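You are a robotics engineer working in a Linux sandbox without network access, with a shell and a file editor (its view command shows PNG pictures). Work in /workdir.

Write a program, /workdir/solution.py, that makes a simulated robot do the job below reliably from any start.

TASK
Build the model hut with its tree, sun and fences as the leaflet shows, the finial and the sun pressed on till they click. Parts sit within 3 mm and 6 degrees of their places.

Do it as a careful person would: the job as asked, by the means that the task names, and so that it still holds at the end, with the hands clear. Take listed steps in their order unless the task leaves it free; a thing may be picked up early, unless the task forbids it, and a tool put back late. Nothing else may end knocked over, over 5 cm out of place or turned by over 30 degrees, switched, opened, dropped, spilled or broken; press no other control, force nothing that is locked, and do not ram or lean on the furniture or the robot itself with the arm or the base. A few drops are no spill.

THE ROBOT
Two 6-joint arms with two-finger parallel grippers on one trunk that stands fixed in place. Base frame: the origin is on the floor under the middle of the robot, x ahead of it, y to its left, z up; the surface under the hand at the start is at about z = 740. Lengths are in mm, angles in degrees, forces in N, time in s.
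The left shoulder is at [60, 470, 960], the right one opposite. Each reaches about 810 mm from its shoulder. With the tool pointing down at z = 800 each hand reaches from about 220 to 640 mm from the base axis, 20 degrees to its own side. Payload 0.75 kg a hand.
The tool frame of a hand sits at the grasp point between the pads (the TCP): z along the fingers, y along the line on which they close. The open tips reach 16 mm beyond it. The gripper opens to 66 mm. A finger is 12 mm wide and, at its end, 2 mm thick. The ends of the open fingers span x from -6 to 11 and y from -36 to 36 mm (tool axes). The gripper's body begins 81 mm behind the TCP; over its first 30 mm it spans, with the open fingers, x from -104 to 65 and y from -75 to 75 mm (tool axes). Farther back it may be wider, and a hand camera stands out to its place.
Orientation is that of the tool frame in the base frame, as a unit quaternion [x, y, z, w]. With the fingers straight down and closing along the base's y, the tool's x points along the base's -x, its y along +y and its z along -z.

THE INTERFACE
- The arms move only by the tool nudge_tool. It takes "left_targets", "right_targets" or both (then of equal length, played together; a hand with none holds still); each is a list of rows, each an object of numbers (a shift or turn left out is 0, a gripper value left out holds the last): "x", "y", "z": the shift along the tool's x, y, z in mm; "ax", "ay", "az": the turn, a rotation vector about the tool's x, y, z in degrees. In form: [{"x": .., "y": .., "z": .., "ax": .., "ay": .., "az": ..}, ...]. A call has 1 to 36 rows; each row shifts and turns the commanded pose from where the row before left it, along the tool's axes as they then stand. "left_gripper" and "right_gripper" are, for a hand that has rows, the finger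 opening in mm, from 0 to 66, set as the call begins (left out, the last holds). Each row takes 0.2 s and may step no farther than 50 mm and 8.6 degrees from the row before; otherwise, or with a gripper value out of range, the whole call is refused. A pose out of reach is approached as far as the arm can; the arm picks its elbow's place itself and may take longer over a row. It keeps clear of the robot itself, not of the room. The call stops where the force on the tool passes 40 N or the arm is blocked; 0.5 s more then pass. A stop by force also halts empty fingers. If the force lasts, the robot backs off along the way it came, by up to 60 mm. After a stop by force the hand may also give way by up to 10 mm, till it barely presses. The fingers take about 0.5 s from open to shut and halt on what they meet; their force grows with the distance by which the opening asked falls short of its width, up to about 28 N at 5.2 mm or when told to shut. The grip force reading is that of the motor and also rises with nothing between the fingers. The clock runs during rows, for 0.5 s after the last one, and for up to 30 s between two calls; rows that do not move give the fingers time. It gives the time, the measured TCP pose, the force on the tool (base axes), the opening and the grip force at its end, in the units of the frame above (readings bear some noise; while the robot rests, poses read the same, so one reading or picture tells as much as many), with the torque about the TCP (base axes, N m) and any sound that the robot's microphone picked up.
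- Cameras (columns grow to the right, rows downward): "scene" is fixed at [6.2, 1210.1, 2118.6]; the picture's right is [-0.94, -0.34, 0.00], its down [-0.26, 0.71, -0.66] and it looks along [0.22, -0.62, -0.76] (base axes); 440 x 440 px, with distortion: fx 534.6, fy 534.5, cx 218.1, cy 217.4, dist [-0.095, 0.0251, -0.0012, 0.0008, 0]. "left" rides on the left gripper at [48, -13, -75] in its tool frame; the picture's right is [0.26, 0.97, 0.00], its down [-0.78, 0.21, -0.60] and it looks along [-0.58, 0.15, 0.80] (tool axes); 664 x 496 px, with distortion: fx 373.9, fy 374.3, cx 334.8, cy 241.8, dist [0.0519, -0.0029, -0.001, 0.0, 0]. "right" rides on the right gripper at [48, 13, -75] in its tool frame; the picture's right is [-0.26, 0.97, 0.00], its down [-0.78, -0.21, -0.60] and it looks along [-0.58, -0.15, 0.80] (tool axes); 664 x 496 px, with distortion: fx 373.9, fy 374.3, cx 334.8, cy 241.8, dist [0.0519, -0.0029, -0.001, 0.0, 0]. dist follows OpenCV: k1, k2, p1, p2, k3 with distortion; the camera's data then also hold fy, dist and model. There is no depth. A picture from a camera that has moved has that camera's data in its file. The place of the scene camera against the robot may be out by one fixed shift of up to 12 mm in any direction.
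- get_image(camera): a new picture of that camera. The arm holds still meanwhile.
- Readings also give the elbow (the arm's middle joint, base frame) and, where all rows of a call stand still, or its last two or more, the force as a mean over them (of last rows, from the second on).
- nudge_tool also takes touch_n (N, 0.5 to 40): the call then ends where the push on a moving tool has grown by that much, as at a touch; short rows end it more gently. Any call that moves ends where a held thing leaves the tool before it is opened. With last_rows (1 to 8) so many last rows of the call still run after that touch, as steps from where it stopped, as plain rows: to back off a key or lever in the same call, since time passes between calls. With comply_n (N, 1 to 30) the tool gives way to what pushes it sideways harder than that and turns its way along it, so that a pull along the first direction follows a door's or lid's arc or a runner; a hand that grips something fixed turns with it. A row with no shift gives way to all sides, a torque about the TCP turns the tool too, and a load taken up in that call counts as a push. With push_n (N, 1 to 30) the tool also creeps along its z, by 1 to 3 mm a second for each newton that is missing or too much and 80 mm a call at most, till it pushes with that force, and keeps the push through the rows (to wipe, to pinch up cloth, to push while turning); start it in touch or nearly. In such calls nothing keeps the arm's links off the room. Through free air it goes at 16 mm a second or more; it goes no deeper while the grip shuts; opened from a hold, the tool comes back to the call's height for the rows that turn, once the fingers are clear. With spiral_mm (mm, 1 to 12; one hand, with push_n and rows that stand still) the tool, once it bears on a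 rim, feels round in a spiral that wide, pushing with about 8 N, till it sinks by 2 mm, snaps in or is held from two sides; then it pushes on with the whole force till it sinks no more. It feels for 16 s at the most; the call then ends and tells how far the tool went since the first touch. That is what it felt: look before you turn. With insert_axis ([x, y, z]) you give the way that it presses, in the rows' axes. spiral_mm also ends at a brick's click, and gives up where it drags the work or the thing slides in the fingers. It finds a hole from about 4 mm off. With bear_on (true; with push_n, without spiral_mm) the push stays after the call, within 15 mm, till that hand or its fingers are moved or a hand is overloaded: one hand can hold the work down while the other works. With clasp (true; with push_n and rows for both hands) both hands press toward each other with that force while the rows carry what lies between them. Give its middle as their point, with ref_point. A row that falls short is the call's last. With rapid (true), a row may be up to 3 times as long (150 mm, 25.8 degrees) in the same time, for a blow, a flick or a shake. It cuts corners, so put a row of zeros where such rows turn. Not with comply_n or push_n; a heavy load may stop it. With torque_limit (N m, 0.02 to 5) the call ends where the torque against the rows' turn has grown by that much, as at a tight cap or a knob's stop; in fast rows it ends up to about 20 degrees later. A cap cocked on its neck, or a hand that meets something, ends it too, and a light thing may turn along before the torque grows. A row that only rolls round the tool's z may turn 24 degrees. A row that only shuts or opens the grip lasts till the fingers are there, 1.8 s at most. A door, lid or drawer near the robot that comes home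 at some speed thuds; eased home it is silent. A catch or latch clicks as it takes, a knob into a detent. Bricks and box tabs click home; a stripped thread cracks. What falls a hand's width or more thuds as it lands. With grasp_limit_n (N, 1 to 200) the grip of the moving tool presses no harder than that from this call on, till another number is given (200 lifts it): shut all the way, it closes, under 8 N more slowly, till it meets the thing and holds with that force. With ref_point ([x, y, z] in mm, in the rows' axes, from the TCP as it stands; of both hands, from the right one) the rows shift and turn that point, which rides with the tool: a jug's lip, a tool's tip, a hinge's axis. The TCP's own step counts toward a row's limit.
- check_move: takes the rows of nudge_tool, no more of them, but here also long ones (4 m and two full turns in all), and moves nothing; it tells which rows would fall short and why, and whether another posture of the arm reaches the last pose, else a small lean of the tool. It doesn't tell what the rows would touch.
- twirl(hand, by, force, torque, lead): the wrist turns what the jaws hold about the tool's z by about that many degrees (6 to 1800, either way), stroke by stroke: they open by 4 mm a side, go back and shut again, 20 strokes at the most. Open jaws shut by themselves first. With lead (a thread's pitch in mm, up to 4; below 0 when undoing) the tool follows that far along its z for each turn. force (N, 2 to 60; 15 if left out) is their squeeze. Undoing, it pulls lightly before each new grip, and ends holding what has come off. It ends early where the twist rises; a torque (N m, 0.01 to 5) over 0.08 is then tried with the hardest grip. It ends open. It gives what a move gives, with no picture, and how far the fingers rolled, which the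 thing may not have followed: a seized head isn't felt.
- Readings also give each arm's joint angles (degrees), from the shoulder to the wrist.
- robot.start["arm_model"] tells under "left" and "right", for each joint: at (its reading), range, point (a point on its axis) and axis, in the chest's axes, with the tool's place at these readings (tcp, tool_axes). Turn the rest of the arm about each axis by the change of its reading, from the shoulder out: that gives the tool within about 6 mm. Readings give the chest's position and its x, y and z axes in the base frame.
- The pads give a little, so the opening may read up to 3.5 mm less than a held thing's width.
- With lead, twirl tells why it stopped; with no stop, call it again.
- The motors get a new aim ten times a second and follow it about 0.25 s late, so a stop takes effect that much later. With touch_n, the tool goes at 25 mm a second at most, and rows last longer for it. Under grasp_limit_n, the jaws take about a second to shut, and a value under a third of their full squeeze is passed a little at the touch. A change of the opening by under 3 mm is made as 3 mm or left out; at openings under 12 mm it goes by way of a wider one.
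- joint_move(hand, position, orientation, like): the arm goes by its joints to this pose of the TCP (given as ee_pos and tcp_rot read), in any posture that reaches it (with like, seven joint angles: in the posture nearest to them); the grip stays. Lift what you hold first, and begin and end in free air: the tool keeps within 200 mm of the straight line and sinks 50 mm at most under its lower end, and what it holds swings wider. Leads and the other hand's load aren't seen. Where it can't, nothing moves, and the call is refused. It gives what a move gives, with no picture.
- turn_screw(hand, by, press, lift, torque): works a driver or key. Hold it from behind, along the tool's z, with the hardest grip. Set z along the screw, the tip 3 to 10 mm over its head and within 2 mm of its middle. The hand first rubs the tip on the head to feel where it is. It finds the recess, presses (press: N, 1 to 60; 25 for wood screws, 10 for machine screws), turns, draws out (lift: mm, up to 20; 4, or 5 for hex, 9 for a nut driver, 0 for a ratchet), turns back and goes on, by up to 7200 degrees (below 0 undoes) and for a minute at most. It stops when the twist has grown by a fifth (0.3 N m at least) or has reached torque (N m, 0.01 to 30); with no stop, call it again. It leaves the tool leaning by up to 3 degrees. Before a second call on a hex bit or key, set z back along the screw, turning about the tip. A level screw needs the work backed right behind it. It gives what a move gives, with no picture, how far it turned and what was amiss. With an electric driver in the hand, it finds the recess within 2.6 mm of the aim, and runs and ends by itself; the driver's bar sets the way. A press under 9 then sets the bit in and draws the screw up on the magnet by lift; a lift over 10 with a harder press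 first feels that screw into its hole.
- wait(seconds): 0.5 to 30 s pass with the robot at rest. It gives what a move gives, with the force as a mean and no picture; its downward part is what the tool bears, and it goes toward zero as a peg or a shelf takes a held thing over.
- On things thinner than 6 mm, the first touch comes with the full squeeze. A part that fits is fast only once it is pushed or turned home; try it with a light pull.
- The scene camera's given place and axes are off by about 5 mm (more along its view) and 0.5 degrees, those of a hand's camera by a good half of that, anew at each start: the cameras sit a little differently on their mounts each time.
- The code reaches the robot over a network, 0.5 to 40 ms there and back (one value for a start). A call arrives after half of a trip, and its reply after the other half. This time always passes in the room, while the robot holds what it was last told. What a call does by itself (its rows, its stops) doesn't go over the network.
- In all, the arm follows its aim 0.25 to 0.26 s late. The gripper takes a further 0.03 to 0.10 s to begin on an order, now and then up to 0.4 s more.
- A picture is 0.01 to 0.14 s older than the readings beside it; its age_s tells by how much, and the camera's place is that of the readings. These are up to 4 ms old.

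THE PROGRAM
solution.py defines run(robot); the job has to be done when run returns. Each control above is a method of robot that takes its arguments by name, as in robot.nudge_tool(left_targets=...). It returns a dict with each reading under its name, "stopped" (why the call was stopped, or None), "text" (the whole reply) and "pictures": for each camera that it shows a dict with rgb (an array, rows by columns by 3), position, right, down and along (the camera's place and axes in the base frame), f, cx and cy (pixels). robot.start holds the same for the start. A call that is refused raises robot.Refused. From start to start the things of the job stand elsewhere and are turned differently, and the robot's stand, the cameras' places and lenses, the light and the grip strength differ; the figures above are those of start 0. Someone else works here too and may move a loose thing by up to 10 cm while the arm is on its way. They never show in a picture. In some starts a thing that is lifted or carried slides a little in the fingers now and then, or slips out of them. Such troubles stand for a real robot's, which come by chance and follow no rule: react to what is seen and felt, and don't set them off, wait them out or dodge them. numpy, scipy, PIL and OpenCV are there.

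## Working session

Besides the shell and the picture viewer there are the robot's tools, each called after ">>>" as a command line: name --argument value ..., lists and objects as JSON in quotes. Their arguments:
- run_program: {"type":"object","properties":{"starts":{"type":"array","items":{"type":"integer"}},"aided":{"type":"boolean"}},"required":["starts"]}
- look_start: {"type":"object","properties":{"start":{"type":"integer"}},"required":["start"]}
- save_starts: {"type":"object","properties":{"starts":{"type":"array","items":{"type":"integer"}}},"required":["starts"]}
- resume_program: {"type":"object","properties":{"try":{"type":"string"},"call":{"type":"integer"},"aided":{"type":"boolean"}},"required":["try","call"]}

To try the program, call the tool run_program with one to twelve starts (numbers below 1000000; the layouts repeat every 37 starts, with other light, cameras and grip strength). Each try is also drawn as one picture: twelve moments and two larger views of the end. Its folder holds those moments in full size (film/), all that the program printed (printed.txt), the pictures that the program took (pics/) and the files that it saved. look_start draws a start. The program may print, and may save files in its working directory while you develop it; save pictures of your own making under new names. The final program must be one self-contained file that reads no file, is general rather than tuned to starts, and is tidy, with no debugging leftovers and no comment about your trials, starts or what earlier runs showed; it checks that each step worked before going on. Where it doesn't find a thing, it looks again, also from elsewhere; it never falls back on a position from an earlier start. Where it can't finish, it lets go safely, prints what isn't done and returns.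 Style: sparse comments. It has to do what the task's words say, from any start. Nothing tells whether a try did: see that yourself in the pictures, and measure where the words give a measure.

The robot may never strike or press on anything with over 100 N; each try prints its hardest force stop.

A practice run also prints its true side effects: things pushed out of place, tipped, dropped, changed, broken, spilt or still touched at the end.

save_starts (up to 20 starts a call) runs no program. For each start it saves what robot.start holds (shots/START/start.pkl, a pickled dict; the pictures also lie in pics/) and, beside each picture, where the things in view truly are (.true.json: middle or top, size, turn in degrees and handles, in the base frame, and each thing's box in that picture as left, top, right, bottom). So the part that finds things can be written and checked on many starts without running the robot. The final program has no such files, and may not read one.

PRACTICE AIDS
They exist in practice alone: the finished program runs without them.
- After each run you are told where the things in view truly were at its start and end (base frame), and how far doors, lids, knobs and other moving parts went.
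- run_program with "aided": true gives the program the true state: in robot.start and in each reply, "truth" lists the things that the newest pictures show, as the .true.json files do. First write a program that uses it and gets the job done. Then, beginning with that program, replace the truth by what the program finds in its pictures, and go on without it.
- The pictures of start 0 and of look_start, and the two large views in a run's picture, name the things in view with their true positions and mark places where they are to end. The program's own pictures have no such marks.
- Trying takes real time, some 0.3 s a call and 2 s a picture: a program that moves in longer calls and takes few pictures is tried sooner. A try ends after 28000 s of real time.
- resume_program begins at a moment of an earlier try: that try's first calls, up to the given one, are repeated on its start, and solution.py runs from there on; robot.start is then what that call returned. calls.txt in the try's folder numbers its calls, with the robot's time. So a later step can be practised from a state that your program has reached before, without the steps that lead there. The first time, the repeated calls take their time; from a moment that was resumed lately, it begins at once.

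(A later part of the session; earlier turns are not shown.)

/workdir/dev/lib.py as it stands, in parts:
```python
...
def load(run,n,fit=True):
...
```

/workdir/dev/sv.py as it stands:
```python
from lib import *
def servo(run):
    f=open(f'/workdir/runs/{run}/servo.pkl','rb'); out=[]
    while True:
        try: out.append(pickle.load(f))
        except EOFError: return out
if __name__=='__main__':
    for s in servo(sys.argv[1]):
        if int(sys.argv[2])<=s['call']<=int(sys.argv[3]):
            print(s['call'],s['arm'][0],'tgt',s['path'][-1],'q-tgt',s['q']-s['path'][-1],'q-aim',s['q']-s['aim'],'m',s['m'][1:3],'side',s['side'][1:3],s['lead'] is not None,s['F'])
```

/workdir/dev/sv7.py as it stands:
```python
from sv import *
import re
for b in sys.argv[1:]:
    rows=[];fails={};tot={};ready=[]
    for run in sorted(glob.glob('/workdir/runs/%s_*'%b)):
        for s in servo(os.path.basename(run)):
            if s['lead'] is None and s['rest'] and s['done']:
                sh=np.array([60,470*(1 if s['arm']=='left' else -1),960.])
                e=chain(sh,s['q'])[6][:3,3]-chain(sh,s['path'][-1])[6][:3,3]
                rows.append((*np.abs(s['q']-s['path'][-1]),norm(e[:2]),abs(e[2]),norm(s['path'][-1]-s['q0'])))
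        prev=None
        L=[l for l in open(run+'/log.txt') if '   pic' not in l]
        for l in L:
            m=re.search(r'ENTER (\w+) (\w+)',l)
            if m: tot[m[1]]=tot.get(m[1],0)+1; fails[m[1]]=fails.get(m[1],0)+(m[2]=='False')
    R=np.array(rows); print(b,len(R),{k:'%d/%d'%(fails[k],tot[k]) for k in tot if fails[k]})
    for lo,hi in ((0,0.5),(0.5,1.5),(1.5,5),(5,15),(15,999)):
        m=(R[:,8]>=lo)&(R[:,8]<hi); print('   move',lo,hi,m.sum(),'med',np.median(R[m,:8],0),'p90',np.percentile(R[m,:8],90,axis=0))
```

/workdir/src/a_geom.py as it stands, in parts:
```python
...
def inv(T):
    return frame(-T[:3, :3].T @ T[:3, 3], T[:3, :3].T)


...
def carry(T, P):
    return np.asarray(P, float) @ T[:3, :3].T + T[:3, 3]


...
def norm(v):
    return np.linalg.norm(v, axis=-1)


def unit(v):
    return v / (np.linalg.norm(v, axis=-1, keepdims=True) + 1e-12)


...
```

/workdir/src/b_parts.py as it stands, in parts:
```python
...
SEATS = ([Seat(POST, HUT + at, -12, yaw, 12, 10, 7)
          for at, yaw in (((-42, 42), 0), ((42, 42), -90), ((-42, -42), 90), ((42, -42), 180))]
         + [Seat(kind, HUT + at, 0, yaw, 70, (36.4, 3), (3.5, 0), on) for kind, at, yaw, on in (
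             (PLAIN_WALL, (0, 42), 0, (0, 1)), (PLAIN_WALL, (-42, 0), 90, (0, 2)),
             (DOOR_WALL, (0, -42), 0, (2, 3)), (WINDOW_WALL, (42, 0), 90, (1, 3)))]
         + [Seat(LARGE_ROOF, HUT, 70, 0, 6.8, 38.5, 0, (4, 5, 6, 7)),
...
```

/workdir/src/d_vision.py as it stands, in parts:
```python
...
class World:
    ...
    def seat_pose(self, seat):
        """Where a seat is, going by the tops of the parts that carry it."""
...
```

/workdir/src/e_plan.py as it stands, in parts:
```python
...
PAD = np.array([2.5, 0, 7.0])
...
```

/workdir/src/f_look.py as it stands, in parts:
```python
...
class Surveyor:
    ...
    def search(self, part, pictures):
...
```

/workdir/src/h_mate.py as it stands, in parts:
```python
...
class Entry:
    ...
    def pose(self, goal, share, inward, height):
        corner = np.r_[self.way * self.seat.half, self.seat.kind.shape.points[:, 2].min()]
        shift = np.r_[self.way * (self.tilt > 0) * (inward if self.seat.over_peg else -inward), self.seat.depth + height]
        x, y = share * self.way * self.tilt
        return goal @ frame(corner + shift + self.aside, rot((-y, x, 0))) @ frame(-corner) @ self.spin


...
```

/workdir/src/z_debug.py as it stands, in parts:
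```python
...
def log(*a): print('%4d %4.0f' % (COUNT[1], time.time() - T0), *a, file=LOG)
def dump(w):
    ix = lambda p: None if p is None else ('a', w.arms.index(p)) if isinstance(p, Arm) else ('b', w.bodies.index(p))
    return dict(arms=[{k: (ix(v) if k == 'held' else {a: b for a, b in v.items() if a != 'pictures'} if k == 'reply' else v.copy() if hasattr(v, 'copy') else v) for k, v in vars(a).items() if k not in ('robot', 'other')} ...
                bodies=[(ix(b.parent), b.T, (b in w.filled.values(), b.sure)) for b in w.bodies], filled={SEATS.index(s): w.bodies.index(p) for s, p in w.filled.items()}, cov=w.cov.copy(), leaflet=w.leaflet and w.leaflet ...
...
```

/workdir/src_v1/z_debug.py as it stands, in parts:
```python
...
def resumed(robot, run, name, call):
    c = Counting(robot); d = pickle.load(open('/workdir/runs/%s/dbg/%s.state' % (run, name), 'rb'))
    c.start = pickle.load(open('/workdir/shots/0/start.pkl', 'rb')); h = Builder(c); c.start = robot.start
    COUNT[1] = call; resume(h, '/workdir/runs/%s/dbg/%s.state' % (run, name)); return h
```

```bash
cd /workdir; for r in runs/052_*; do echo == $r; grep -E "TROUBLE|INSPECT|PUT|LOCK False|ENTER.*False|REPLY.*force" $r/log.txt | cut -c1-180; done; for r in runs/052_*; do echo $r $(grep -E "GAUGE (small roof|finial)" $r/log.txt | sed 's/.*misfit //; s/ pic.*//' | tr '\n' ' ') '|' $(grep -c SHOVE $r/log.txt) $(grep "MEASURE finial" $r/log.txt | tail -1 | cut -c26-); done; cd dev; python sv7.py 052 | head -1
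```

```text
== runs/052_start129
 629 1370  ENTER lc False [0.71 0.71] [0 0] [-0.84 -1.52 37.44 -0.62  0.52  0.  ]
 669 1481 TROUBLE out of reach | trace < line < settle < enter < enter < mate < fill pic 143
 701 1586 PUT AWAY small crown
 933 2148 INSPECT pos:0.16 pos:0.25 pos:0.18 pos:0.22 pw:0.18 pw:0.16 dw:0.27 ww:0.17 lr:0.49 mr:0.52 sr:0.32 fin:0.38 pol:0.23 tru:0.14 lc:0.19 sc:0.30 sun:0.44 fen:0.11 fen:0.16
== runs/052_start130
 873 2017 INSPECT pos:0.21 pos:0.13 pos:0.11 pos:0.25 pw:0.15 pw:0.28 dw:0.24 ww:0.11 lr:0.46 mr:0.63 sr:0.46 fin:0.52 pol:0.34 tru:0.15 lc:0.22 sc:0.29 sun:0.48 fen:0.27 fen:0.19
== runs/052_start131
 554 1368  ENTER pol False [0. 1.] [10 10] [-1.34 -4.12 12.55 -4.56  1.16  0.  ]
 808 2114  ENTER fen False [-1. -1.] [ 5 12] [-4.46 -0.03  6.73 -0.53  8.2   0.08]
 823 2144  ENTER fen False [ 1. -1.] [ 5 12] [-3.85  0.    7.11 -0.18  6.8  -0.13]
 823 2144 TROUBLE no room for the hand | entries < mate < fill pic 179
 849 2188 PUT AWAY fence
 998 2411 INSPECT pos:0.46 pos:0.33 pos:0.12 pos:0.10 pw:0.19 pw:0.18 dw:0.25 ww:0.26 lr:0.27 mr:0.44 sr:0.26 fin:0.45 pol:0.22 tru:0.14 lc:0.14 sc:0.24 sun:0.32 fen:0.26 fen:0.13
== runs/052_start132
 520 1119  ENTER fin False [0.71 0.71] [0 0] [ 1.13  1.03 15.1   0.32 -0.49 -0.  ]
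1053 2330 INSPECT pos:0.18 pos:0.15 pos:0.10 pos:0.37 pw:0.32 pw:0.37 dw:0.34 ww:0.25 lr:0.56 mr:0.66 sr:0.47 fin:0.57 pol:0.37 tru:0.09 lc:0.24 sc:0.22 sun:0.52 fen:0.15 fen:0.21
== runs/052_start133
  72  291 TROUBLE the lawn is not where it was | slide_lawn < bring_lawn pic 22
 942 2112 INSPECT pos:0.20 pos:0.27 pos:0.14 pos:0.08 pw:0.17 pw:0.21 dw:0.25 ww:0.33 lr:0.49 mr:0.45 sr:0.24 fin:0.49 pol:0.19 tru:0.10 lc:0.29 sc:0.14 sun:0.42 fen:0.25 fen:0.06
== runs/052_start134
 238  617  ENTER pw False [1. 1.] [3.5 0. ] [-2.23  1.   68.21 -0.09  2.69 -1.14]
 256  656  ENTER pw False [ 1. -1.] [3.5 0. ] [ 2.15  3.83 69.05  0.57 -2.1  -0.12]
 312  763  ENTER pw False [1. 1.] [3.5 0. ] [-2.17 -1.34 67.99 -0.36  4.01  0.19]
 955 2219 INSPECT pos:0.18 pos:0.12 pos:0.25 pos:0.06 pw:0.50 pw:0.20 dw:0.24 ww:0.27 lr:0.82 mr:0.75 sr:0.66 fin:0.80 pol:0.32 tru:0.10 lc:0.23 sc:0.17 sun:0.47 fen:0.23 fen:0.17
== runs/052_start135
 756 1590 REPLY stopped in row 3 (left hand): the force on the tool passed its limit at 40 N (the readings are from after the stop); the commanded pose is now the measured one ["le
 878 1896 INSPECT pos:0.07 pos:0.26 pos:0.14 pos:0.09 pw:0.25 pw:0.22 dw:0.25 ww:0.11 lr:0.49 mr:0.63 sr:0.43 fin:0.39 pol:0.27 tru:0.04 lc:0.21 sc:0.23 sun:0.34 fen:0.25 fen:0.19
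== runs/052_start136
 457 1109 TROUBLE the finial is not where it was | close_on < take < fill pic 105
 864 2149  ENTER fen False [ 1. -1.] [ 5 12] [ 4.71 -0.63  4.13 -0.64 -8.29 -0.64]
 899 2252  ENTER fen False [-1. -1.] [ 5 12] [ -1.02   2.03  12.87   3.45 -10.93   5.73]
 899 2252 TROUBLE no room for the hand | entries < mate < fill pic 207
 926 2301 PUT AWAY fence
1042 2496  ENTER fen False [ 1. -1.] [ 5 12] [ 1.15 -0.32  3.84  0.23 -6.69 -0.56]
1119 2622 INSPECT pos:0.19 pos:0.08 pos:0.20 pos:0.17 pw:0.13 pw:0.36 dw:0.36 ww:0.23 lr:0.59 mr:0.46 sr:0.39 fin:0.57 pol:0.33 tru:0.18 lc:0.18 sc:0.34 sun:0.36 fen:0.13 fen:0.21
== runs/052_start137
 270  634  ENTER pw False [-1.  1.] [3.5 0. ] [ 3.47 -3.82 68.87 -0.66 -1.74  1.66]
 288  666  ENTER pw False [-1. -1.] [3.5 0. ] [-1.72 -3.62 69.69 -1.02 -0.   -2.11]
 384  862  ENTER ww False [-1.  1.] [3.5 0. ] [-1.84 -3.72 70.29 -0.34  0.19 -3.35]
 791 1670 TROUBLE the small crown is not where it was | close_on < take < fill pic 175
1082 2283 INSPECT pos:0.24 pos:0.18 pos:0.07 pos:0.16 pw:0.43 pw:0.38 dw:0.39 ww:0.33 lr:0.36 mr:0.58 sr:0.39 fin:0.41 pol:0.30 tru:0.21 lc:0.32 sc:0.23 sun:0.47 fen:0.15 fen:0.20
== runs/052_start138
 355  823  ENTER ww False [-1.  1.] [3.5 0. ] [ 4.1  -1.51 67.74 -0.25 -4.11  0.19]
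 831 1885  ENTER fen False [-1. -1.] [ 5 12] [-2.99 -2.03 12.46 -0.33  4.38 -0.44]
 925 2125 INSPECT pos:0.12 pos:0.11 pos:0.14 pos:0.35 pw:0.34 pw:0.46 dw:0.33 ww:0.37 lr:0.43 mr:0.65 sr:0.50 fin:0.59 pol:0.24 tru:0.13 lc:0.24 sc:0.09 sun:0.45 fen:0.20 fen:0.28
== runs/052_start139
 234  579  ENTER pw False [1. 1.] [3.5 0. ] [-1.93  1.62 70.23  0.48 -0.22  0.09]
 251  601  ENTER pw False [ 1. -1.] [3.5 0. ] [ 1.38  2.54 70.75  0.86 -0.41 -1.5 ]
 773 1660  ENTER fen False [-1. -1.] [ 5 12] [-3.48  0.4   4.47 -0.2   9.31  0.01]
 773 1660 TROUBLE no room for the hand | entries < mate < fill pic 173
 799 1726 PUT AWAY fence
 908 2007  ENTER fen False [-1. -1.] [ 5 12] [ 0.84  3.11  9.69  0.27 -0.4  -0.58]
 962 2121 INSPECT pos:0.17 pos:0.11 pos:0.16 pos:0.30 pw:0.40 pw:0.37 dw:0.30 ww:0.28 lr:0.48 mr:0.64 sr:0.44 fin:0.47 pol:0.27 tru:0.12 lc:0.31 sc:0.18 sun:0.38 fen:0.22 fen:0.18
== runs/052_start140
 357  907  ENTER ww False [1. 1.] [3.5 0. ] [ 1.5   2.19 70.81  0.69 -0.58 -0.47]
 416 1032 TROUBLE the medium roof is not where it was | close_on < take < fill pic 97
 957 2325 INSPECT pos:0.20 pos:0.14 pos:0.11 pos:0.17 pw:0.25 pw:0.25 dw:0.36 ww:0.26 lr:0.74 mr:0.70 sr:0.30 fin:0.42 pol:0.35 tru:0.14 lc:0.14 sc:0.27 sun:0.39 fen:0.19 fen:0.15
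runs/052_start129 0.47 0.71 0.78 0.41 | 1 [ 0.96 -0.1 ] [0.87 0.23] [0.4 0.22] [0.32 0.1 ] pic 203
runs/052_start130 0.43 0.84 0.83 0.42 | 0 [ 1.04 -0.08] [ 1.28 -0.46] [ 1.13 -0.41] [ 1.02 -0.53] pic 186
runs/052_start131 0.39 0.68 0.87 0.61 | 0 [0.01 0.31] [-0.01 0.01] [-0.06 0.04] [-0.63 0.25] pic 217
runs/052_start132 0.66 0.84 1.07 1.01 | 2 [ 1.31 -0.44] [ 1.51 -0.09] [ 0.45 -0.86] [ 1.11 -0.2 ] pic 220
runs/052_start133 0.39 0.81 0.89 0.57 | 1 [0.81 0.84] [0.32 0.11] [0.19 0.05] [ 0.77 -0.48] pic 206
runs/052_start134 0.45 0.81 0.79 0.59 | 4 [-0.63 2.06] [-0.3 1.66] [-1.19 0.84] [-1.48 1.29] pic 203
runs/052_start135 0.31 0.85 0.92 0.82 | 3 [0.62 0.73] [ 0.27 -0.21] [-0.64 0.55] [-0.46 0.44] pic 180
runs/052_start136 0.33 0.67 0.66 0.48 | 1 [ 0.42 -0.71] [ 0.12 -0.15] [ 0.38 -0.54] [-0.11 -1.3 ] pic 255
runs/052_start137 0.69 0.81 0.90 0.45 | 1 [ 0.28 -0.13] [0.22 0.06] [-0.26 0.4 ] [0.18 0.34] pic 240
runs/052_start138 0.26 0.94 1.01 0.75 | 1 [0.18 0.49] [0.8 0.86] [0.98 0.08] [0.79 0.98] pic 204
runs/052_start139 0.77 0.80 0.86 0.49 | 1 [-0.42 1.15] [-0.24 0.85] [0.14 0.8 ] [0.44 0.77] pic 216
runs/052_start140 0.54 0.81 0.87 0.47 | 2 [-1.24 1.08] [-0.29 0.73] [ 0.12 -0.11] [-0.89 0.13] pic 211
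052 4795 {'pw': '7/31', 'ww': '3/15', 'fin': '1/13', 'pol': '1/13', 'lc': '1/13', 'fen': '8/32'}
```

```bash
cd /workdir/dev; python sv7.py 039 041 043 047 049 | grep -v move; cat > a_tmp.py <<'E'
from lib import *
import re,collections
vec=lambda s: np.array(s.split(),float)
R=[]
for f in sorted(glob.glob('/workdir/runs/0[345]*/log.txt')):
    run=f.split('/')[-2]; n=None
    if run[:3]<'037': continue
    for l in open(f):
        m=re.search(r'CHECKPOINT seat(\d+)',l)
        if m: k=int(m[1])
        if 'TAKE' in l: n=None; first=True
        m=re.search(r' sight .* pic (\d+)',l)
        if m and n is None: n=int(m[1])
        m=re.search(r'ENTER fen (\w+) \[(.*?)\] \[(.*?)\] \[(.*?)\]',l)
        if m and n:
            w,p=load(run,n,False); arm=p.arm; goal=w.seat_pose(SEATS[k]); way=vec(m[2])
            pad=carry(inv(goal),carry(arm.pose(),PAD))-carry(inv(goal),arm.held.pose()[:3,3])
            inpart=carry(inv(arm.held.T),PAD); sgn=np.sign((inv(goal)@arm.held.pose())[0,0])
            R.append((run,first,m[1]=='True',inpart[0]*sgn*way[0],arm.gap,*(vec(m[4])[[0,1,4]]*(way[0],way[1],way[0])))); n=None; first=False
pickle.dump(R,open('fen.pkl','wb'))
for name,sel in (('old',lambda r:r[0]<'051'),('new',lambda r:r[0]>='051')):
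    for lo,hi in ((-40,-17),(-17,-3),(-3,3),(3,17),(17,40)):
        S=[r for r in R if sel(r) and lo<=r[3]<hi]
        print(name,lo,hi,len(S),'ok',sum(r[2] for r in S),'turned',sum(abs(r[7])>4 for r in S),[round(r[7]) for r in S if not r[2]])
E
python a_tmp.py
```

```text
039 5796 {'pos': '5/53', 'pw': '15/39', 'mr': '1/12', 'sc': '1/12', 'sun': '60/70', 'fen': '16/36'}
041 5130 {'pos': '5/53', 'mr': '2/14', 'fin': '1/13', 'sc': '18/30', 'fen': '9/33'}
043 3188 {'pos': '2/34', 'mr': '6/14', 'sun': '10/17', 'fen': '3/17'}
047 4045 {'pos': '9/49', 'ww': '2/12', 'fin': '1/11', 'fen': '11/29'}
049 4214 {'pos': '3/43', 'dw': '5/15', 'fin': '1/11', 'tru': '1/11', 'sun': '20/29', 'fen': '7/25'}
old -40 -17 58 ok 46 turned 4 [0, -1, -1, 0, -4, -1, -6, 0, -1, -10, 0, -7]
old -17 -3 45 ok 26 turned 1 [0, -1, 0, -1, 0, -5, 0, -1, 1, -1, 0, -1, -1, -1, -1, -4, -1, -1, -1]
old -3 3 14 ok 11 turned 0 [0, 0, 0]
old 3 17 33 ok 25 turned 0 [3, 3, 1, 2, 0, 2, 0, 1]
old 17 40 29 ok 16 turned 2 [0, 1, 0, 0, 2, 0, 1, 0, 0, 9, 0, 0, 8]
new -40 -17 21 ok 15 turned 5 [-1, -8, -8, -7, -4, -9]
new -17 -3 6 ok 6 turned 0 []
new -3 3 5 ok 4 turned 0 [0]
new 3 17 14 ok 14 turned 0 []
new 17 40 13 ok 9 turned 2 [0, 7, 11, 0]
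```

```bash
cd /workdir; awk '$1>=222 && $1<=275' runs/052_start134/log.txt | grep -v '   pic' | cut -c1-150 | grep -B1 -A1 -E "sight|ENTER|TAKE"; echo; awk '$1>=250 && $1<=300' runs/052_start137/log.txt | grep -v '   pic' | cut -c1-150 | grep -B3 -E "sight|ENTER|TAKE" | head -50
```

```text
 226  599  sight 0.97 hold [ -1.78   0.02 -71.38] rel [-4.1  -0.69 78.34 -0.56  4.78 -0.62] seat [-0.11  0.62  0.06] pic 54
 227  602     at [-1.69 -0.27 77.16 -0.2   3.39  0.15] err [ 0.04 -0.27 -0.07] F [9.7, -11.7, -0.5]
--
 233  610     at [ 2.51  1.34 69.95  0.16 -0.36  0.06] err [1.21 1.34 6.95] F [8.1, -9.4, 5.1]
 235  613  sight 0.96 hold [ -2.21  -0.16 -71.17] rel [ 0.01  1.29 70.1  -0.11 -0.04  0.5 ] seat [ 1.71  1.56 -0.06] pic 56
 236  615     at [-0.04  0.04 68.47  0.05 -0.17  0.08] err [0.08 0.15 3.36] F [0.2, -2.1, 7.7]
 238  617  sight 0.98 hold [ -5.02  -0.2  -71.06] rel [-2.23  1.   68.21 -0.09  2.69 -1.14] seat [0.96 1.68 0.02] pic 58
 238  617  ENTER pw False [1. 1.] [3.5 0. ] [-2.23  1.   68.21 -0.09  2.69 -1.14]
 243  626  sight 0.95 hold [ -6.09   0.15 -76.24] rel [-3.78  2.98 87.    0.3   4.43  0.56] seat [-0.02  0.46  0.01] pic 60
 244  629     at [-1.45 -0.77 77.42  0.24  3.58  0.1 ] err [ 0.29 -0.77  0.2 ] F [9.5, -11.2, 0.9]
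--
 251  639     at [ 2.84  4.   70.78  0.8  -0.56 -0.03] err [1.54 4.   7.78] F [7.3, -9.0, 5.0]
 253  650  sight 0.96 hold [ -3.49  -0.03 -77.45] rel [ 5.53  4.07 69.61  0.37 -2.67 -0.8 ] seat [-0.35  1.05 -0.05] pic 62
 254  654     at [ 0.29  2.46 69.02  0.61 -0.24 -0.06] err [0.27 2.54 4.41] F [-0.6, 2.5, 7.6]
 256  656  sight 0.96 hold [ -1.46   0.14 -77.54] rel [ 2.15  3.83 69.05  0.57 -2.1  -0.12] seat [-0.7   0.77 -0.15] pic 64
 256  656  ENTER pw False [ 1. -1.] [3.5 0. ] [ 2.15  3.83 69.05  0.57 -2.1  -0.12]
 261  663  sight 0.99 hold [ -1.01   0.13 -77.64] rel [ 1.39  1.46 93.83 -0.04 -3.79  1.02] seat [-0.41  0.68 -0.21] pic 66
 262  664     at [ 1.71  0.5  77.11 -0.18 -3.48  0.21] err [-0.02  0.   -0.12] F [2.4, -0.6, 3.2]
--
 268  672     at [-2.53 -0.01 61.96  0.08  0.07  0.17] err [-1.23 -0.51 -1.04] F [-8.8, 9.3, -1.4]
 270  675  sight 1.00 hold [ -1.12   0.07 -77.28] rel [-1.79  0.54 62.33 -0.01  0.19  0.02] seat [-1.36  1.18 -0.28] pic 68
 271  678     at [ 0.19 -0.04 57.52  0.06  0.14 -0.03] err [-0.06  0.18  0.13] F [1.5, -2.1, 2.8]

 257  605  sight 0.99 hold [ -2.13   0.03 -63.59] rel [ 2.62  0.71 86.71 -0.13 -4.04 -0.83] seat [ 0.28 -0.27 -0.08] pic 61
--
 263  612     at [ 0.58 -2.05 76.79 -0.17 -3.39  0.11] err [-1.15 -2.05  2.57] F [0.7, -0.6, -4.4]
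 264  613     at [ 1.33 -0.57 75.6  -0.   -3.37  0.1 ] err [-0.4  -0.57  1.38] F [7.2, -5.8, -0.9]
 265  619     at [-1.38 -3.73 70.2  -1.17  0.24 -0.01] err [-0.08 -3.73  7.2 ] F [4.9, -4.3, 6.8]
 267  623  sight 0.98 hold [ -2.58  -0.41 -63.79] rel [ 3.23 -2.04 69.98 -0.7  -0.04 -0.01] seat [-3.45 -2.72 -0.05] pic 63
 268  629     at [ 0.56 -2.36 68.51 -0.52  0.18  0.04] err [ 0.31 -2.56  3.53] F [-0.3, 0.1, 9.8]
 270  634  sight 0.99 hold [ -4.26  -0.36 -63.45] rel [ 3.47 -3.82 68.87 -0.66 -1.74  1.66] seat [-3.76 -2.51  0.01] pic 65
 270  634  ENTER pw False [-1.  1.] [3.5 0. ] [ 3.47 -3.82 68.87 -0.66 -1.74  1.66]
 275  645  sight 0.99 hold [ -5.52  -0.15 -63.76] rel [ 0.77 -2.28 93.46 -0.25 -4.48  1.19] seat [-1.56 -1.66  0.02] pic 67
--
 281  652     at [ 0.82 -0.19 74.22 -0.06 -3.52 -0.15] err [-0.91 -0.19 -0.  ] F [0.9, -0.6, 1.5]
 282  652     at [ 1.61  0.58 74.02  0.19 -3.42  0.16] err [-0.12  0.58 -0.21] F [2.4, -2.3, -0.4]
 283  656     at [-2.08 -3.22 69.99 -0.81  0.3  -0.  ] err [-0.78 -3.22  6.99] F [5.6, -4.8, 5.0]
 285  660  sight 0.99 hold [ -5.39  -0.01 -63.65] rel [-2.23 -3.78 69.94 -0.98  0.37 -2.49] seat [-1.05 -2.05  0.08] pic 69
 286  662     at [-1.86 -2.89 69.26 -0.87  0.55 -0.29] err [-1.94 -3.04  4.33] F [1.1, -2.1, 12.1]
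 288  666  sight 0.99 hold [ -5.89   0.08 -63.35] rel [-1.72 -3.62 69.69 -1.02 -0.   -2.11] seat [-0.03 -2.62  0.06] pic 71
 288  666  ENTER pw False [-1. -1.] [3.5 0. ] [-1.72 -3.62 69.69 -1.02 -0.   -2.11]
 293  672  sight 0.99 hold [ -5.88   0.07 -63.71] rel [-1.28 -3.19 93.49 -0.04  3.35  2.36] seat [ 0.45 -0.58  0.1 ] pic 73
```

```bash
cd /workdir; cat > dev/a_tmp.py <<'E'
from lib import *
import re,collections
rows=[]
vec=lambda s: np.array(s.split(),float)
for f in sorted(glob.glob('/workdir/runs/04[1-9]_*/log.txt')+glob.glob('/workdir/runs/03[79]_*/log.txt')+glob.glob('/workdir/runs/05*/log.txt')):
    ats=[]; d=os.path.dirname(f)
    for l in open(f):
        m=re.search(r'CHECKPOINT seat(\d+) call (\d+)',l)
        if m:
            k=int(m[1]); st=pickle.load(open(d+'/dbg/%s.state'%m[2],'rb')); S=st['bodies'][0][1]@SEATS[k].T
        m=re.search(r'TAKE .* (left|right) cost',l)
        if m: sh=np.array([60,470 if m[1]=='left' else -470,960.]); first=True
        m=re.search(r' at \[(.*?)\] err \[(.*?)\] F \[(.*?)\]',l)
        if m: ats.append((vec(m[1]),vec(m[2]),vec(m[3].replace(',',' '))))
        m=re.search(r'ENTER (\w+) (\w+) \[(.*?)\] \[(.*?)\] \[(.*?)\]',l)
        if m:
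            way,tilt=vec(m[3]),vec(m[4])
            if m[1] in ('pw','dw','ww') and tilt.any() and first:
                i=next((i for i,a in enumerate(ats) if a[0][2]-a[1][2]<66),None)
                if i:
                    rad=unit((S[:3,:3].T@(S[:3,3]-sh))[:2]); e=ats[i-1][1]
                    rows.append((m[2]=='True',ats[i][0][2]<68.5,k,rad[0]*way[0],abs(rad[1]),e[0]*way[0],e[1]*np.sign(rad[1]),e[2],norm((S[:3,3]-sh)[:2])))
                    if m[2]=='False': print(d[-12:],np.array(rows[-1],float))
            ats=[]; first=False
A=np.array(rows,float); print(len(A),A[:,:2].mean(0))
for j,n,B in ((2,'seat',(4,5,6,7,8)),(3,'out.way',(-1,-.75,-.4,0,.4,.75,1.01)),(4,'out y',(0,.5,.7,.85,1.01)),(5,'ex',(-9,-.6,-.2,.2,.6,9)),(6,'ey out',(-9,-.6,-.2,.2,.6,9)),(7,'ez',(-9,-1,-.3,.3,1,9)),(8,'reach',(0,400,450,500,550,700))):
    print(n,*['%g:%d %.2f/%.2f |'%(lo,m.sum(),A[m,0].mean(),A[m,1].mean()) for lo,hi in zip(B,B[1:]) if (m:=(A[:,j]>=lo)&(A[:,j]<hi)).any()])
E
cd dev; python a_tmp.py
```

```text
s/037_start7 [  0.     0.     6.     0.8    0.6   -0.64  -1.35   0.61 518.03]
/039_start46 [  0.     1.     4.     0.82   0.58   1.2    0.22   0.67 478.81]
/039_start46 [  0.     0.     5.     0.56   0.83   0.79  -0.4   -0.55 419.86]
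/039_start46 [  0.     0.     5.     0.58   0.82   0.16  -0.39   0.29 409.41]
/039_start46 [  0.     0.     5.     0.56   0.83   0.39   0.54   2.11 414.2 ]
/039_start46 [  0.     1.     5.     0.56   0.83  -0.05   0.02   0.2  418.81]
/039_start46 [  0.     1.     5.     0.5    0.86   1.15  -0.44   0.99 422.01]
/039_start48 [  0.     0.     5.     0.61   0.79   1.58   0.95   2.81 403.44]
/047_start92 [  0.     0.     7.     0.86   0.51   0.09  -0.57   0.11 492.37]
/047_start93 [  0.     0.     7.     0.73   0.68   0.12   0.05  -0.1  558.55]
049_start102 [  0.     0.     6.     0.73   0.69   0.3    0.76   1.21 423.88]
049_start104 [  0.     0.     6.     0.73   0.68  -0.58  -0.4   -1.07 462.93]
049_start105 [  0.     0.     6.     0.69   0.72   0.19   0.67  -0.11 529.47]
051_start119 [  0.     0.     7.     0.6    0.8    1.11  -0.16   0.57 517.36]
052_start134 [  0.     0.     4.     0.77   0.63   0.62   0.29   1.02 501.  ]
052_start134 [  0.     0.     5.     0.62   0.78   0.92  -0.26   2.06 441.74]
052_start137 [  0.     0.     5.     0.44   0.9    0.4    0.57   1.38 390.21]
052_start137 [  0.     0.     7.     0.37   0.93   0.12  -0.48  -0.28 466.71]
052_start138 [  0.     1.     7.     0.66   0.75   0.81   1.06   1.29 449.72]
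052_start139 [  0.     0.     4.     0.64   0.77  -0.15  -0.06  -0.66 489.78]
052_start140 [  0.     0.     7.     0.89   0.45  -0.32   0.05   0.08 501.46]
338 [0.94 0.92]
seat 4:84 0.96/0.93 | 5:88 0.91/0.92 | 6:83 0.95/0.90 | 7:83 0.93/0.93 |
out.way -1:26 1.00/1.00 | -0.75:71 1.00/1.00 | 0:4 0.75/0.50 | 0.4:128 0.88/0.87 | 0.75:109 0.95/0.93 |
out y 0:30 0.97/0.97 | 0.5:135 0.95/0.92 | 0.7:133 0.92/0.92 | 0.85:40 0.93/0.90 |
ex -9:55 0.98/0.91 | -0.6:73 0.97/0.96 | -0.2:81 0.91/0.90 | 0.2:70 0.96/0.91 | 0.6:59 0.86/0.92 |
ey out -9:65 0.98/0.94 | -0.6:51 0.86/0.88 | -0.2:88 0.94/0.94 | 0.2:66 0.94/0.92 | 0.6:68 0.94/0.90 |
ez -9:53 0.98/0.94 | -1:72 0.97/0.96 | -0.3:114 0.94/0.92 | 0.3:58 0.93/0.93 | 1:41 0.83/0.80 |
reach 0:6 0.83/0.83 | 400:39 0.77/0.85 | 450:79 0.94/0.90 | 500:117 0.96/0.92 | 550:97 0.99/0.97 |
```

```bash
cd /workdir; ls; cp -r src src_bak_052; wc -l src/*; cat dev/final.sh; cat src/g_hand.py
```

```text
__pycache__
dev
final_031.py
final_038.py
pics
runs
shots
solution.py
src
src_bak_026
src_bak_030
src_bak_039
src_bak_041
src_bak_047
src_bak_050
src_bak_051
src_v1
start0
v
   237 src/a_geom.py
   135 src/b_parts.py
   277 src/c_arm.py
   499 src/d_vision.py
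   177 src/d_weigh.py
   209 src/e_plan.py
   160 src/e_site.py
   223 src/f_look.py
   177 src/g_hand.py
   295 src/h_mate.py
   101 src/i_job.py
     0 src/t_all.py
    27 src/t_exp.py
    41 src/t_ins.py
    32 src/t_insp.py
    23 src/t_micro.py
     1 src/t_res.py
    33 src/t_survey.py
   130 src/z_debug.py
  2777 total
#!/bin/sh
cd /workdir; python - <<'PY'
import glob
open('solution.py','w').write('\n\n\n'.join(open(f).read().strip('\n') for f in sorted(glob.glob('src/[a-s]_*.py')))+'\n')
PY
python -m py_compile solution.py && python -c "import solution" && echo final built; wc solution.py


# ---------------------------------------------------------------- handling

IN_HAND = np.array([1.2, 0.5, 1.2, 1.2, 3.0, 1.2])
SLIDE = np.array([0.5, 0.1, 0.5, 0.3, 1.2, 0.3])
DRAG_LEAD = np.array([5, 3, 4, 4, 7, 22])


def leaving_pose(arm, goal):
    """The tool pose that leaves the held part at goal; higher where the fingertips reach beyond the part."""
    T = goal @ inv(arm.held.T)
    hand = moved(T, hand_balls(arm.gap))
    return raised(T, max(0, carry(goal, arm.held.shape.points)[:, 2].min() + 2 - (hand[:, 2] - hand[:, 3]).min()))


class Handler(Surveyor):
    """Takes parts and sets them down."""

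    def settle(self, arm, T, within=0.6, tries=3):
        for _ in range(tries):
            self.checked(arm, arm.line(T, rest=1))
            if norm((arm.pose()[:3, 3] - T[:3, 3]) * (1, 1, 0.5)) < within:
                break

    def lower(self, arm, T, slack):
        """Goes to T in touch, and on down while the tool stays more than slack above it; tells whether it got there."""
        for extra in (0, 2.5, 5, 7.5):
            self.checked(arm, arm.line(raised(T, -extra), step=1.8, rest=1, lead=0))
            if arm.pose()[2, 3] < T[2, 3] + slack:
                return True
            if arm.reply[arm.side + '_force'][2] > 12:
                break
        arm.ease(0)
        return False

    def see_held(self, arm, pictures=(), seat=None):
        return self.refit([*pictures, self.picture(arm)], arm.held, SLIDE, arm.pose() @ frame(PAD), seat)

    def close_on(self, part, grasp, below=()):
        arm, world = grasp.arm, self.world
        self.park(arm.other)
        world.respin(part, grasp.start)
        T = part.pose() @ grasp.tool
        rise = clear_height(part.shape, part.pose(), T)
        self.travel(arm, arm.joints(frame(backwards(T) * rise) @ T), grasp.open_start)
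        picture = self.picture(arm)
        if all(self.refit([picture], body, 0.3 * SETTLED) < body.kind.seen for body in (part, *below)):
            part.sure = False
            raise Trouble('the %s is not where it was' % part.kind.name)
        T = part.pose() @ grasp.tool
        self.settle(arm, frame(backwards(T) * (rise - 8)) @ T, min(1.5, (grasp.open_start - grasp.width) / 7))
        self.checked(arm, arm.line(frame(backwards(T) * 3) @ T, step=7))
        self.settle(arm, T, 1.0, 2)
        hold = inv(arm.pose()) @ part.pose()
        arm.grip(0, 5)
        if not -4 < arm.gap - grasp.width < 2.5:
            part.sure = False
            self.let_go(arm, grasp.open_start, rise)
            raise Trouble('the grip missed the %s' % part.kind.name)
        site = carry(grasp.tool, PAD)
        if part.kind.turns:
            hold = hold @ frame(site) @ turn(swing(hold[1, :3], grasp.tool[:3, 1]).T) @ frame(-site)
        hold[1, 3] -= carry(hold, site)[1]
        return hold

    def take(self, part, grasp):
        arm, hold = grasp.arm, self.close_on(part, grasp)
        arm.taken_from, T = part.pose(), arm.pose()
        self.world.put(part, T @ hold, IN_HAND, arm, T @ frame(PAD))
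        arm.held, arm.held_width = part, arm.gap
        self.checked(arm, arm.trace([raised(T, h) for h in (2, 5, 9, 13, 19, 27, 35, 42)], rest=1))
        self.see_held(arm)

    def let_go(self, arm, opening, rise):
        arm.grip(opening, 4)
        arm.held, T = None, arm.pose()
        way = [frame(backwards(T) * h) @ T for h in np.r_[1, 3, np.linspace(7, rise, int(rise / 7))]]
        arm.trace([P for P in way if arm.joints(P) is not None] or [T], rest=1)

    def set_down(self, arm, goal, opening):
        """Leaves the held part on a level place or in a cradle."""
        part, world = arm.held, self.world
        self.travel(arm, arm.joints(raised(leaving_pose(arm, goal), 25)))
        self.see_held(arm)
        self.settle(arm, raised(leaving_pose(arm, goal), 4))
        self.lower(arm, raised(leaving_pose(arm, goal), -1.5), 3)
        rise = clear_height(part.shape, goal, arm.pose())
        place = frame(np.r_[part.pose()[:2, 3], goal[2, 3]], goal[:3, :3])
        world.put(part, place, (1, 1, 0.4, 0.3, 0.3, 2) if goal[2, 2] > 0.99 else (1, 1, 1, 6, 6, 0))
        self.let_go(arm, opening, rise)
        part.sure = self.refit([self.picture(arm)], part, 0.3 * SETTLED) >= part.kind.seen

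    def withdraw(self, arm):
        """Goes straight up till the hand and its load are in free air."""
        obstacles = Obstacles(self.world, arm, [arm.held], alone=True)
        for _ in range(7):
            T = frame(20 * (UP if arm.held else backwards(arm.pose()))) @ arm.pose()
            if obstacles.gap(arm.laden_balls()) > 12 or arm.joints(T) is None:
                break
            arm.line(T, step=6, rest=1)
            self.checked(arm, True)

    def put_away(self, arm):
        """Leaves the held part on a free spot, or else where it came from."""
        part, world = arm.held, self.world
        self.see_held(arm)
        obstacles, options = Obstacles(world, arm, [part], alone=True), [(50, arm.taken_from, min(66, arm.held_width + 8))]
        for rest, spin in itertools.product(resting_poses(world, part, [arm]), part.kind.spins):
            T = leaving_pose(arm, rest @ spin)
            cost = max(strain(arm, T), strain(arm, raised(T, 30)))
            if cost < min(option[0] for option in options) and T[2, 2] < -0.3:
                tight, opening = hand_room(obstacles, arm, T, arm.held_width, 40)
                options.append((cost + tight, rest @ spin, opening))
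        for _, goal, opening in sorted(options, key=lambda o: o[0])[:8]:
            if self.reaches(arm, arm.joints(raised(leaving_pose(arm, goal), 25))):
                return self.set_down(arm, goal, opening)
        raise Trouble('no place to leave the %s' % part.kind.name)

    def uncover(self, part):
        """Sets aside the topmost of the loose parts that lie over a part; tells whether there was one."""
        offsets = {p: p.middle() - part.middle() for p in self.world.loose() if p.sure}
        above = [p for p, offset in offsets.items() if offset[2] > 8 and norm(offset[:2]) < p.shape.points[:, 0].max()]
        top = max(above, key=lambda p: offsets[p][2], default=None)
        grasp = top and plan_move(self.world, top, top.pose(), top.pose())
        if grasp:
            self.take(top, grasp)
            self.put_away(grasp.arm)
        return bool(grasp)

    def slide_lawn(self, goal):
        """Pinches the lawn between two sockets and slides it toward the goal."""
        world, lawn = self.world, self.lawn
        grip = lawn_grip(world, goal)
        if grip is None:
            return
        arm, tool, goal = grip
        self.park(arm.other)
        self.travel(arm, arm.joints(raised(lawn.pose(), 35) @ tool), 66)
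        if self.refit([self.picture(arm)], lawn, NUDGED) < LAWN.seen:
            raise Trouble('the lawn is not where it was')

        first = np.sign((arm.shoulder - arm.pose()[:3, 3]) @ arm.pose()[:3, 1])
        tip = frame((2.7, 33 * first, FINGER_TIP))

        def tipped(tilt, aside, height):
            return raised(lawn.pose(), height) @ tool @ tip @ frame((0, first * aside, 0), rx(first * tilt)) @ inv(tip)

        # One finger goes in first and is drawn against its socket's wall, which brings the other over its own.
        for _ in range(3):
            self.settle(arm, tipped(8, 5, 15), 1.5)
            world.update(self.picture(arm), world.boards)
            self.lower(arm, tipped(8, 5, 1), 1.5)
            self.lower(arm, tipped(8, -3.5, 1), 2.5)
            if self.lower(arm, tipped(0, -3.5, -3), 5.5):
                break
            arm.line(raised(arm.pose(), 15), step=4)
        else:
            raise Trouble('the fingers missed the sockets')
        arm.grip(0, 3)
        lead = np.zeros(6)

        def dragged():
            T = arm.pose() @ inv(tool)
            return frame((*T[:2, 3], goal[2, 3]), rz(heading(T[:3, 0])))

        for _ in range(8 + len(slide_poses(lawn.pose(), goal))):
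            poses = slide_poses(dragged(), goal)[1:4]
            if slide_length(dragged(), goal) < 6 or not arm.trace([P @ tool for P in poses], lead=lead):
                break
            lead = np.clip(lead + 0.6 * (arm.joints(poses[-1] @ tool) - arm.q), -DRAG_LEAD, DRAG_LEAD)
        arm.ease(lead)
        world.put(lawn, dragged(), FLAT * 3)
        self.let_go(arm, 66, 45)
        if world.update(self.picture(arm), world.boards).get(lawn, 0) < LAWN.seen:
            raise Trouble('the lawn did not follow the hand')
        self.views(arm, lawn.pose()[:3, 3], 330, 2)
```

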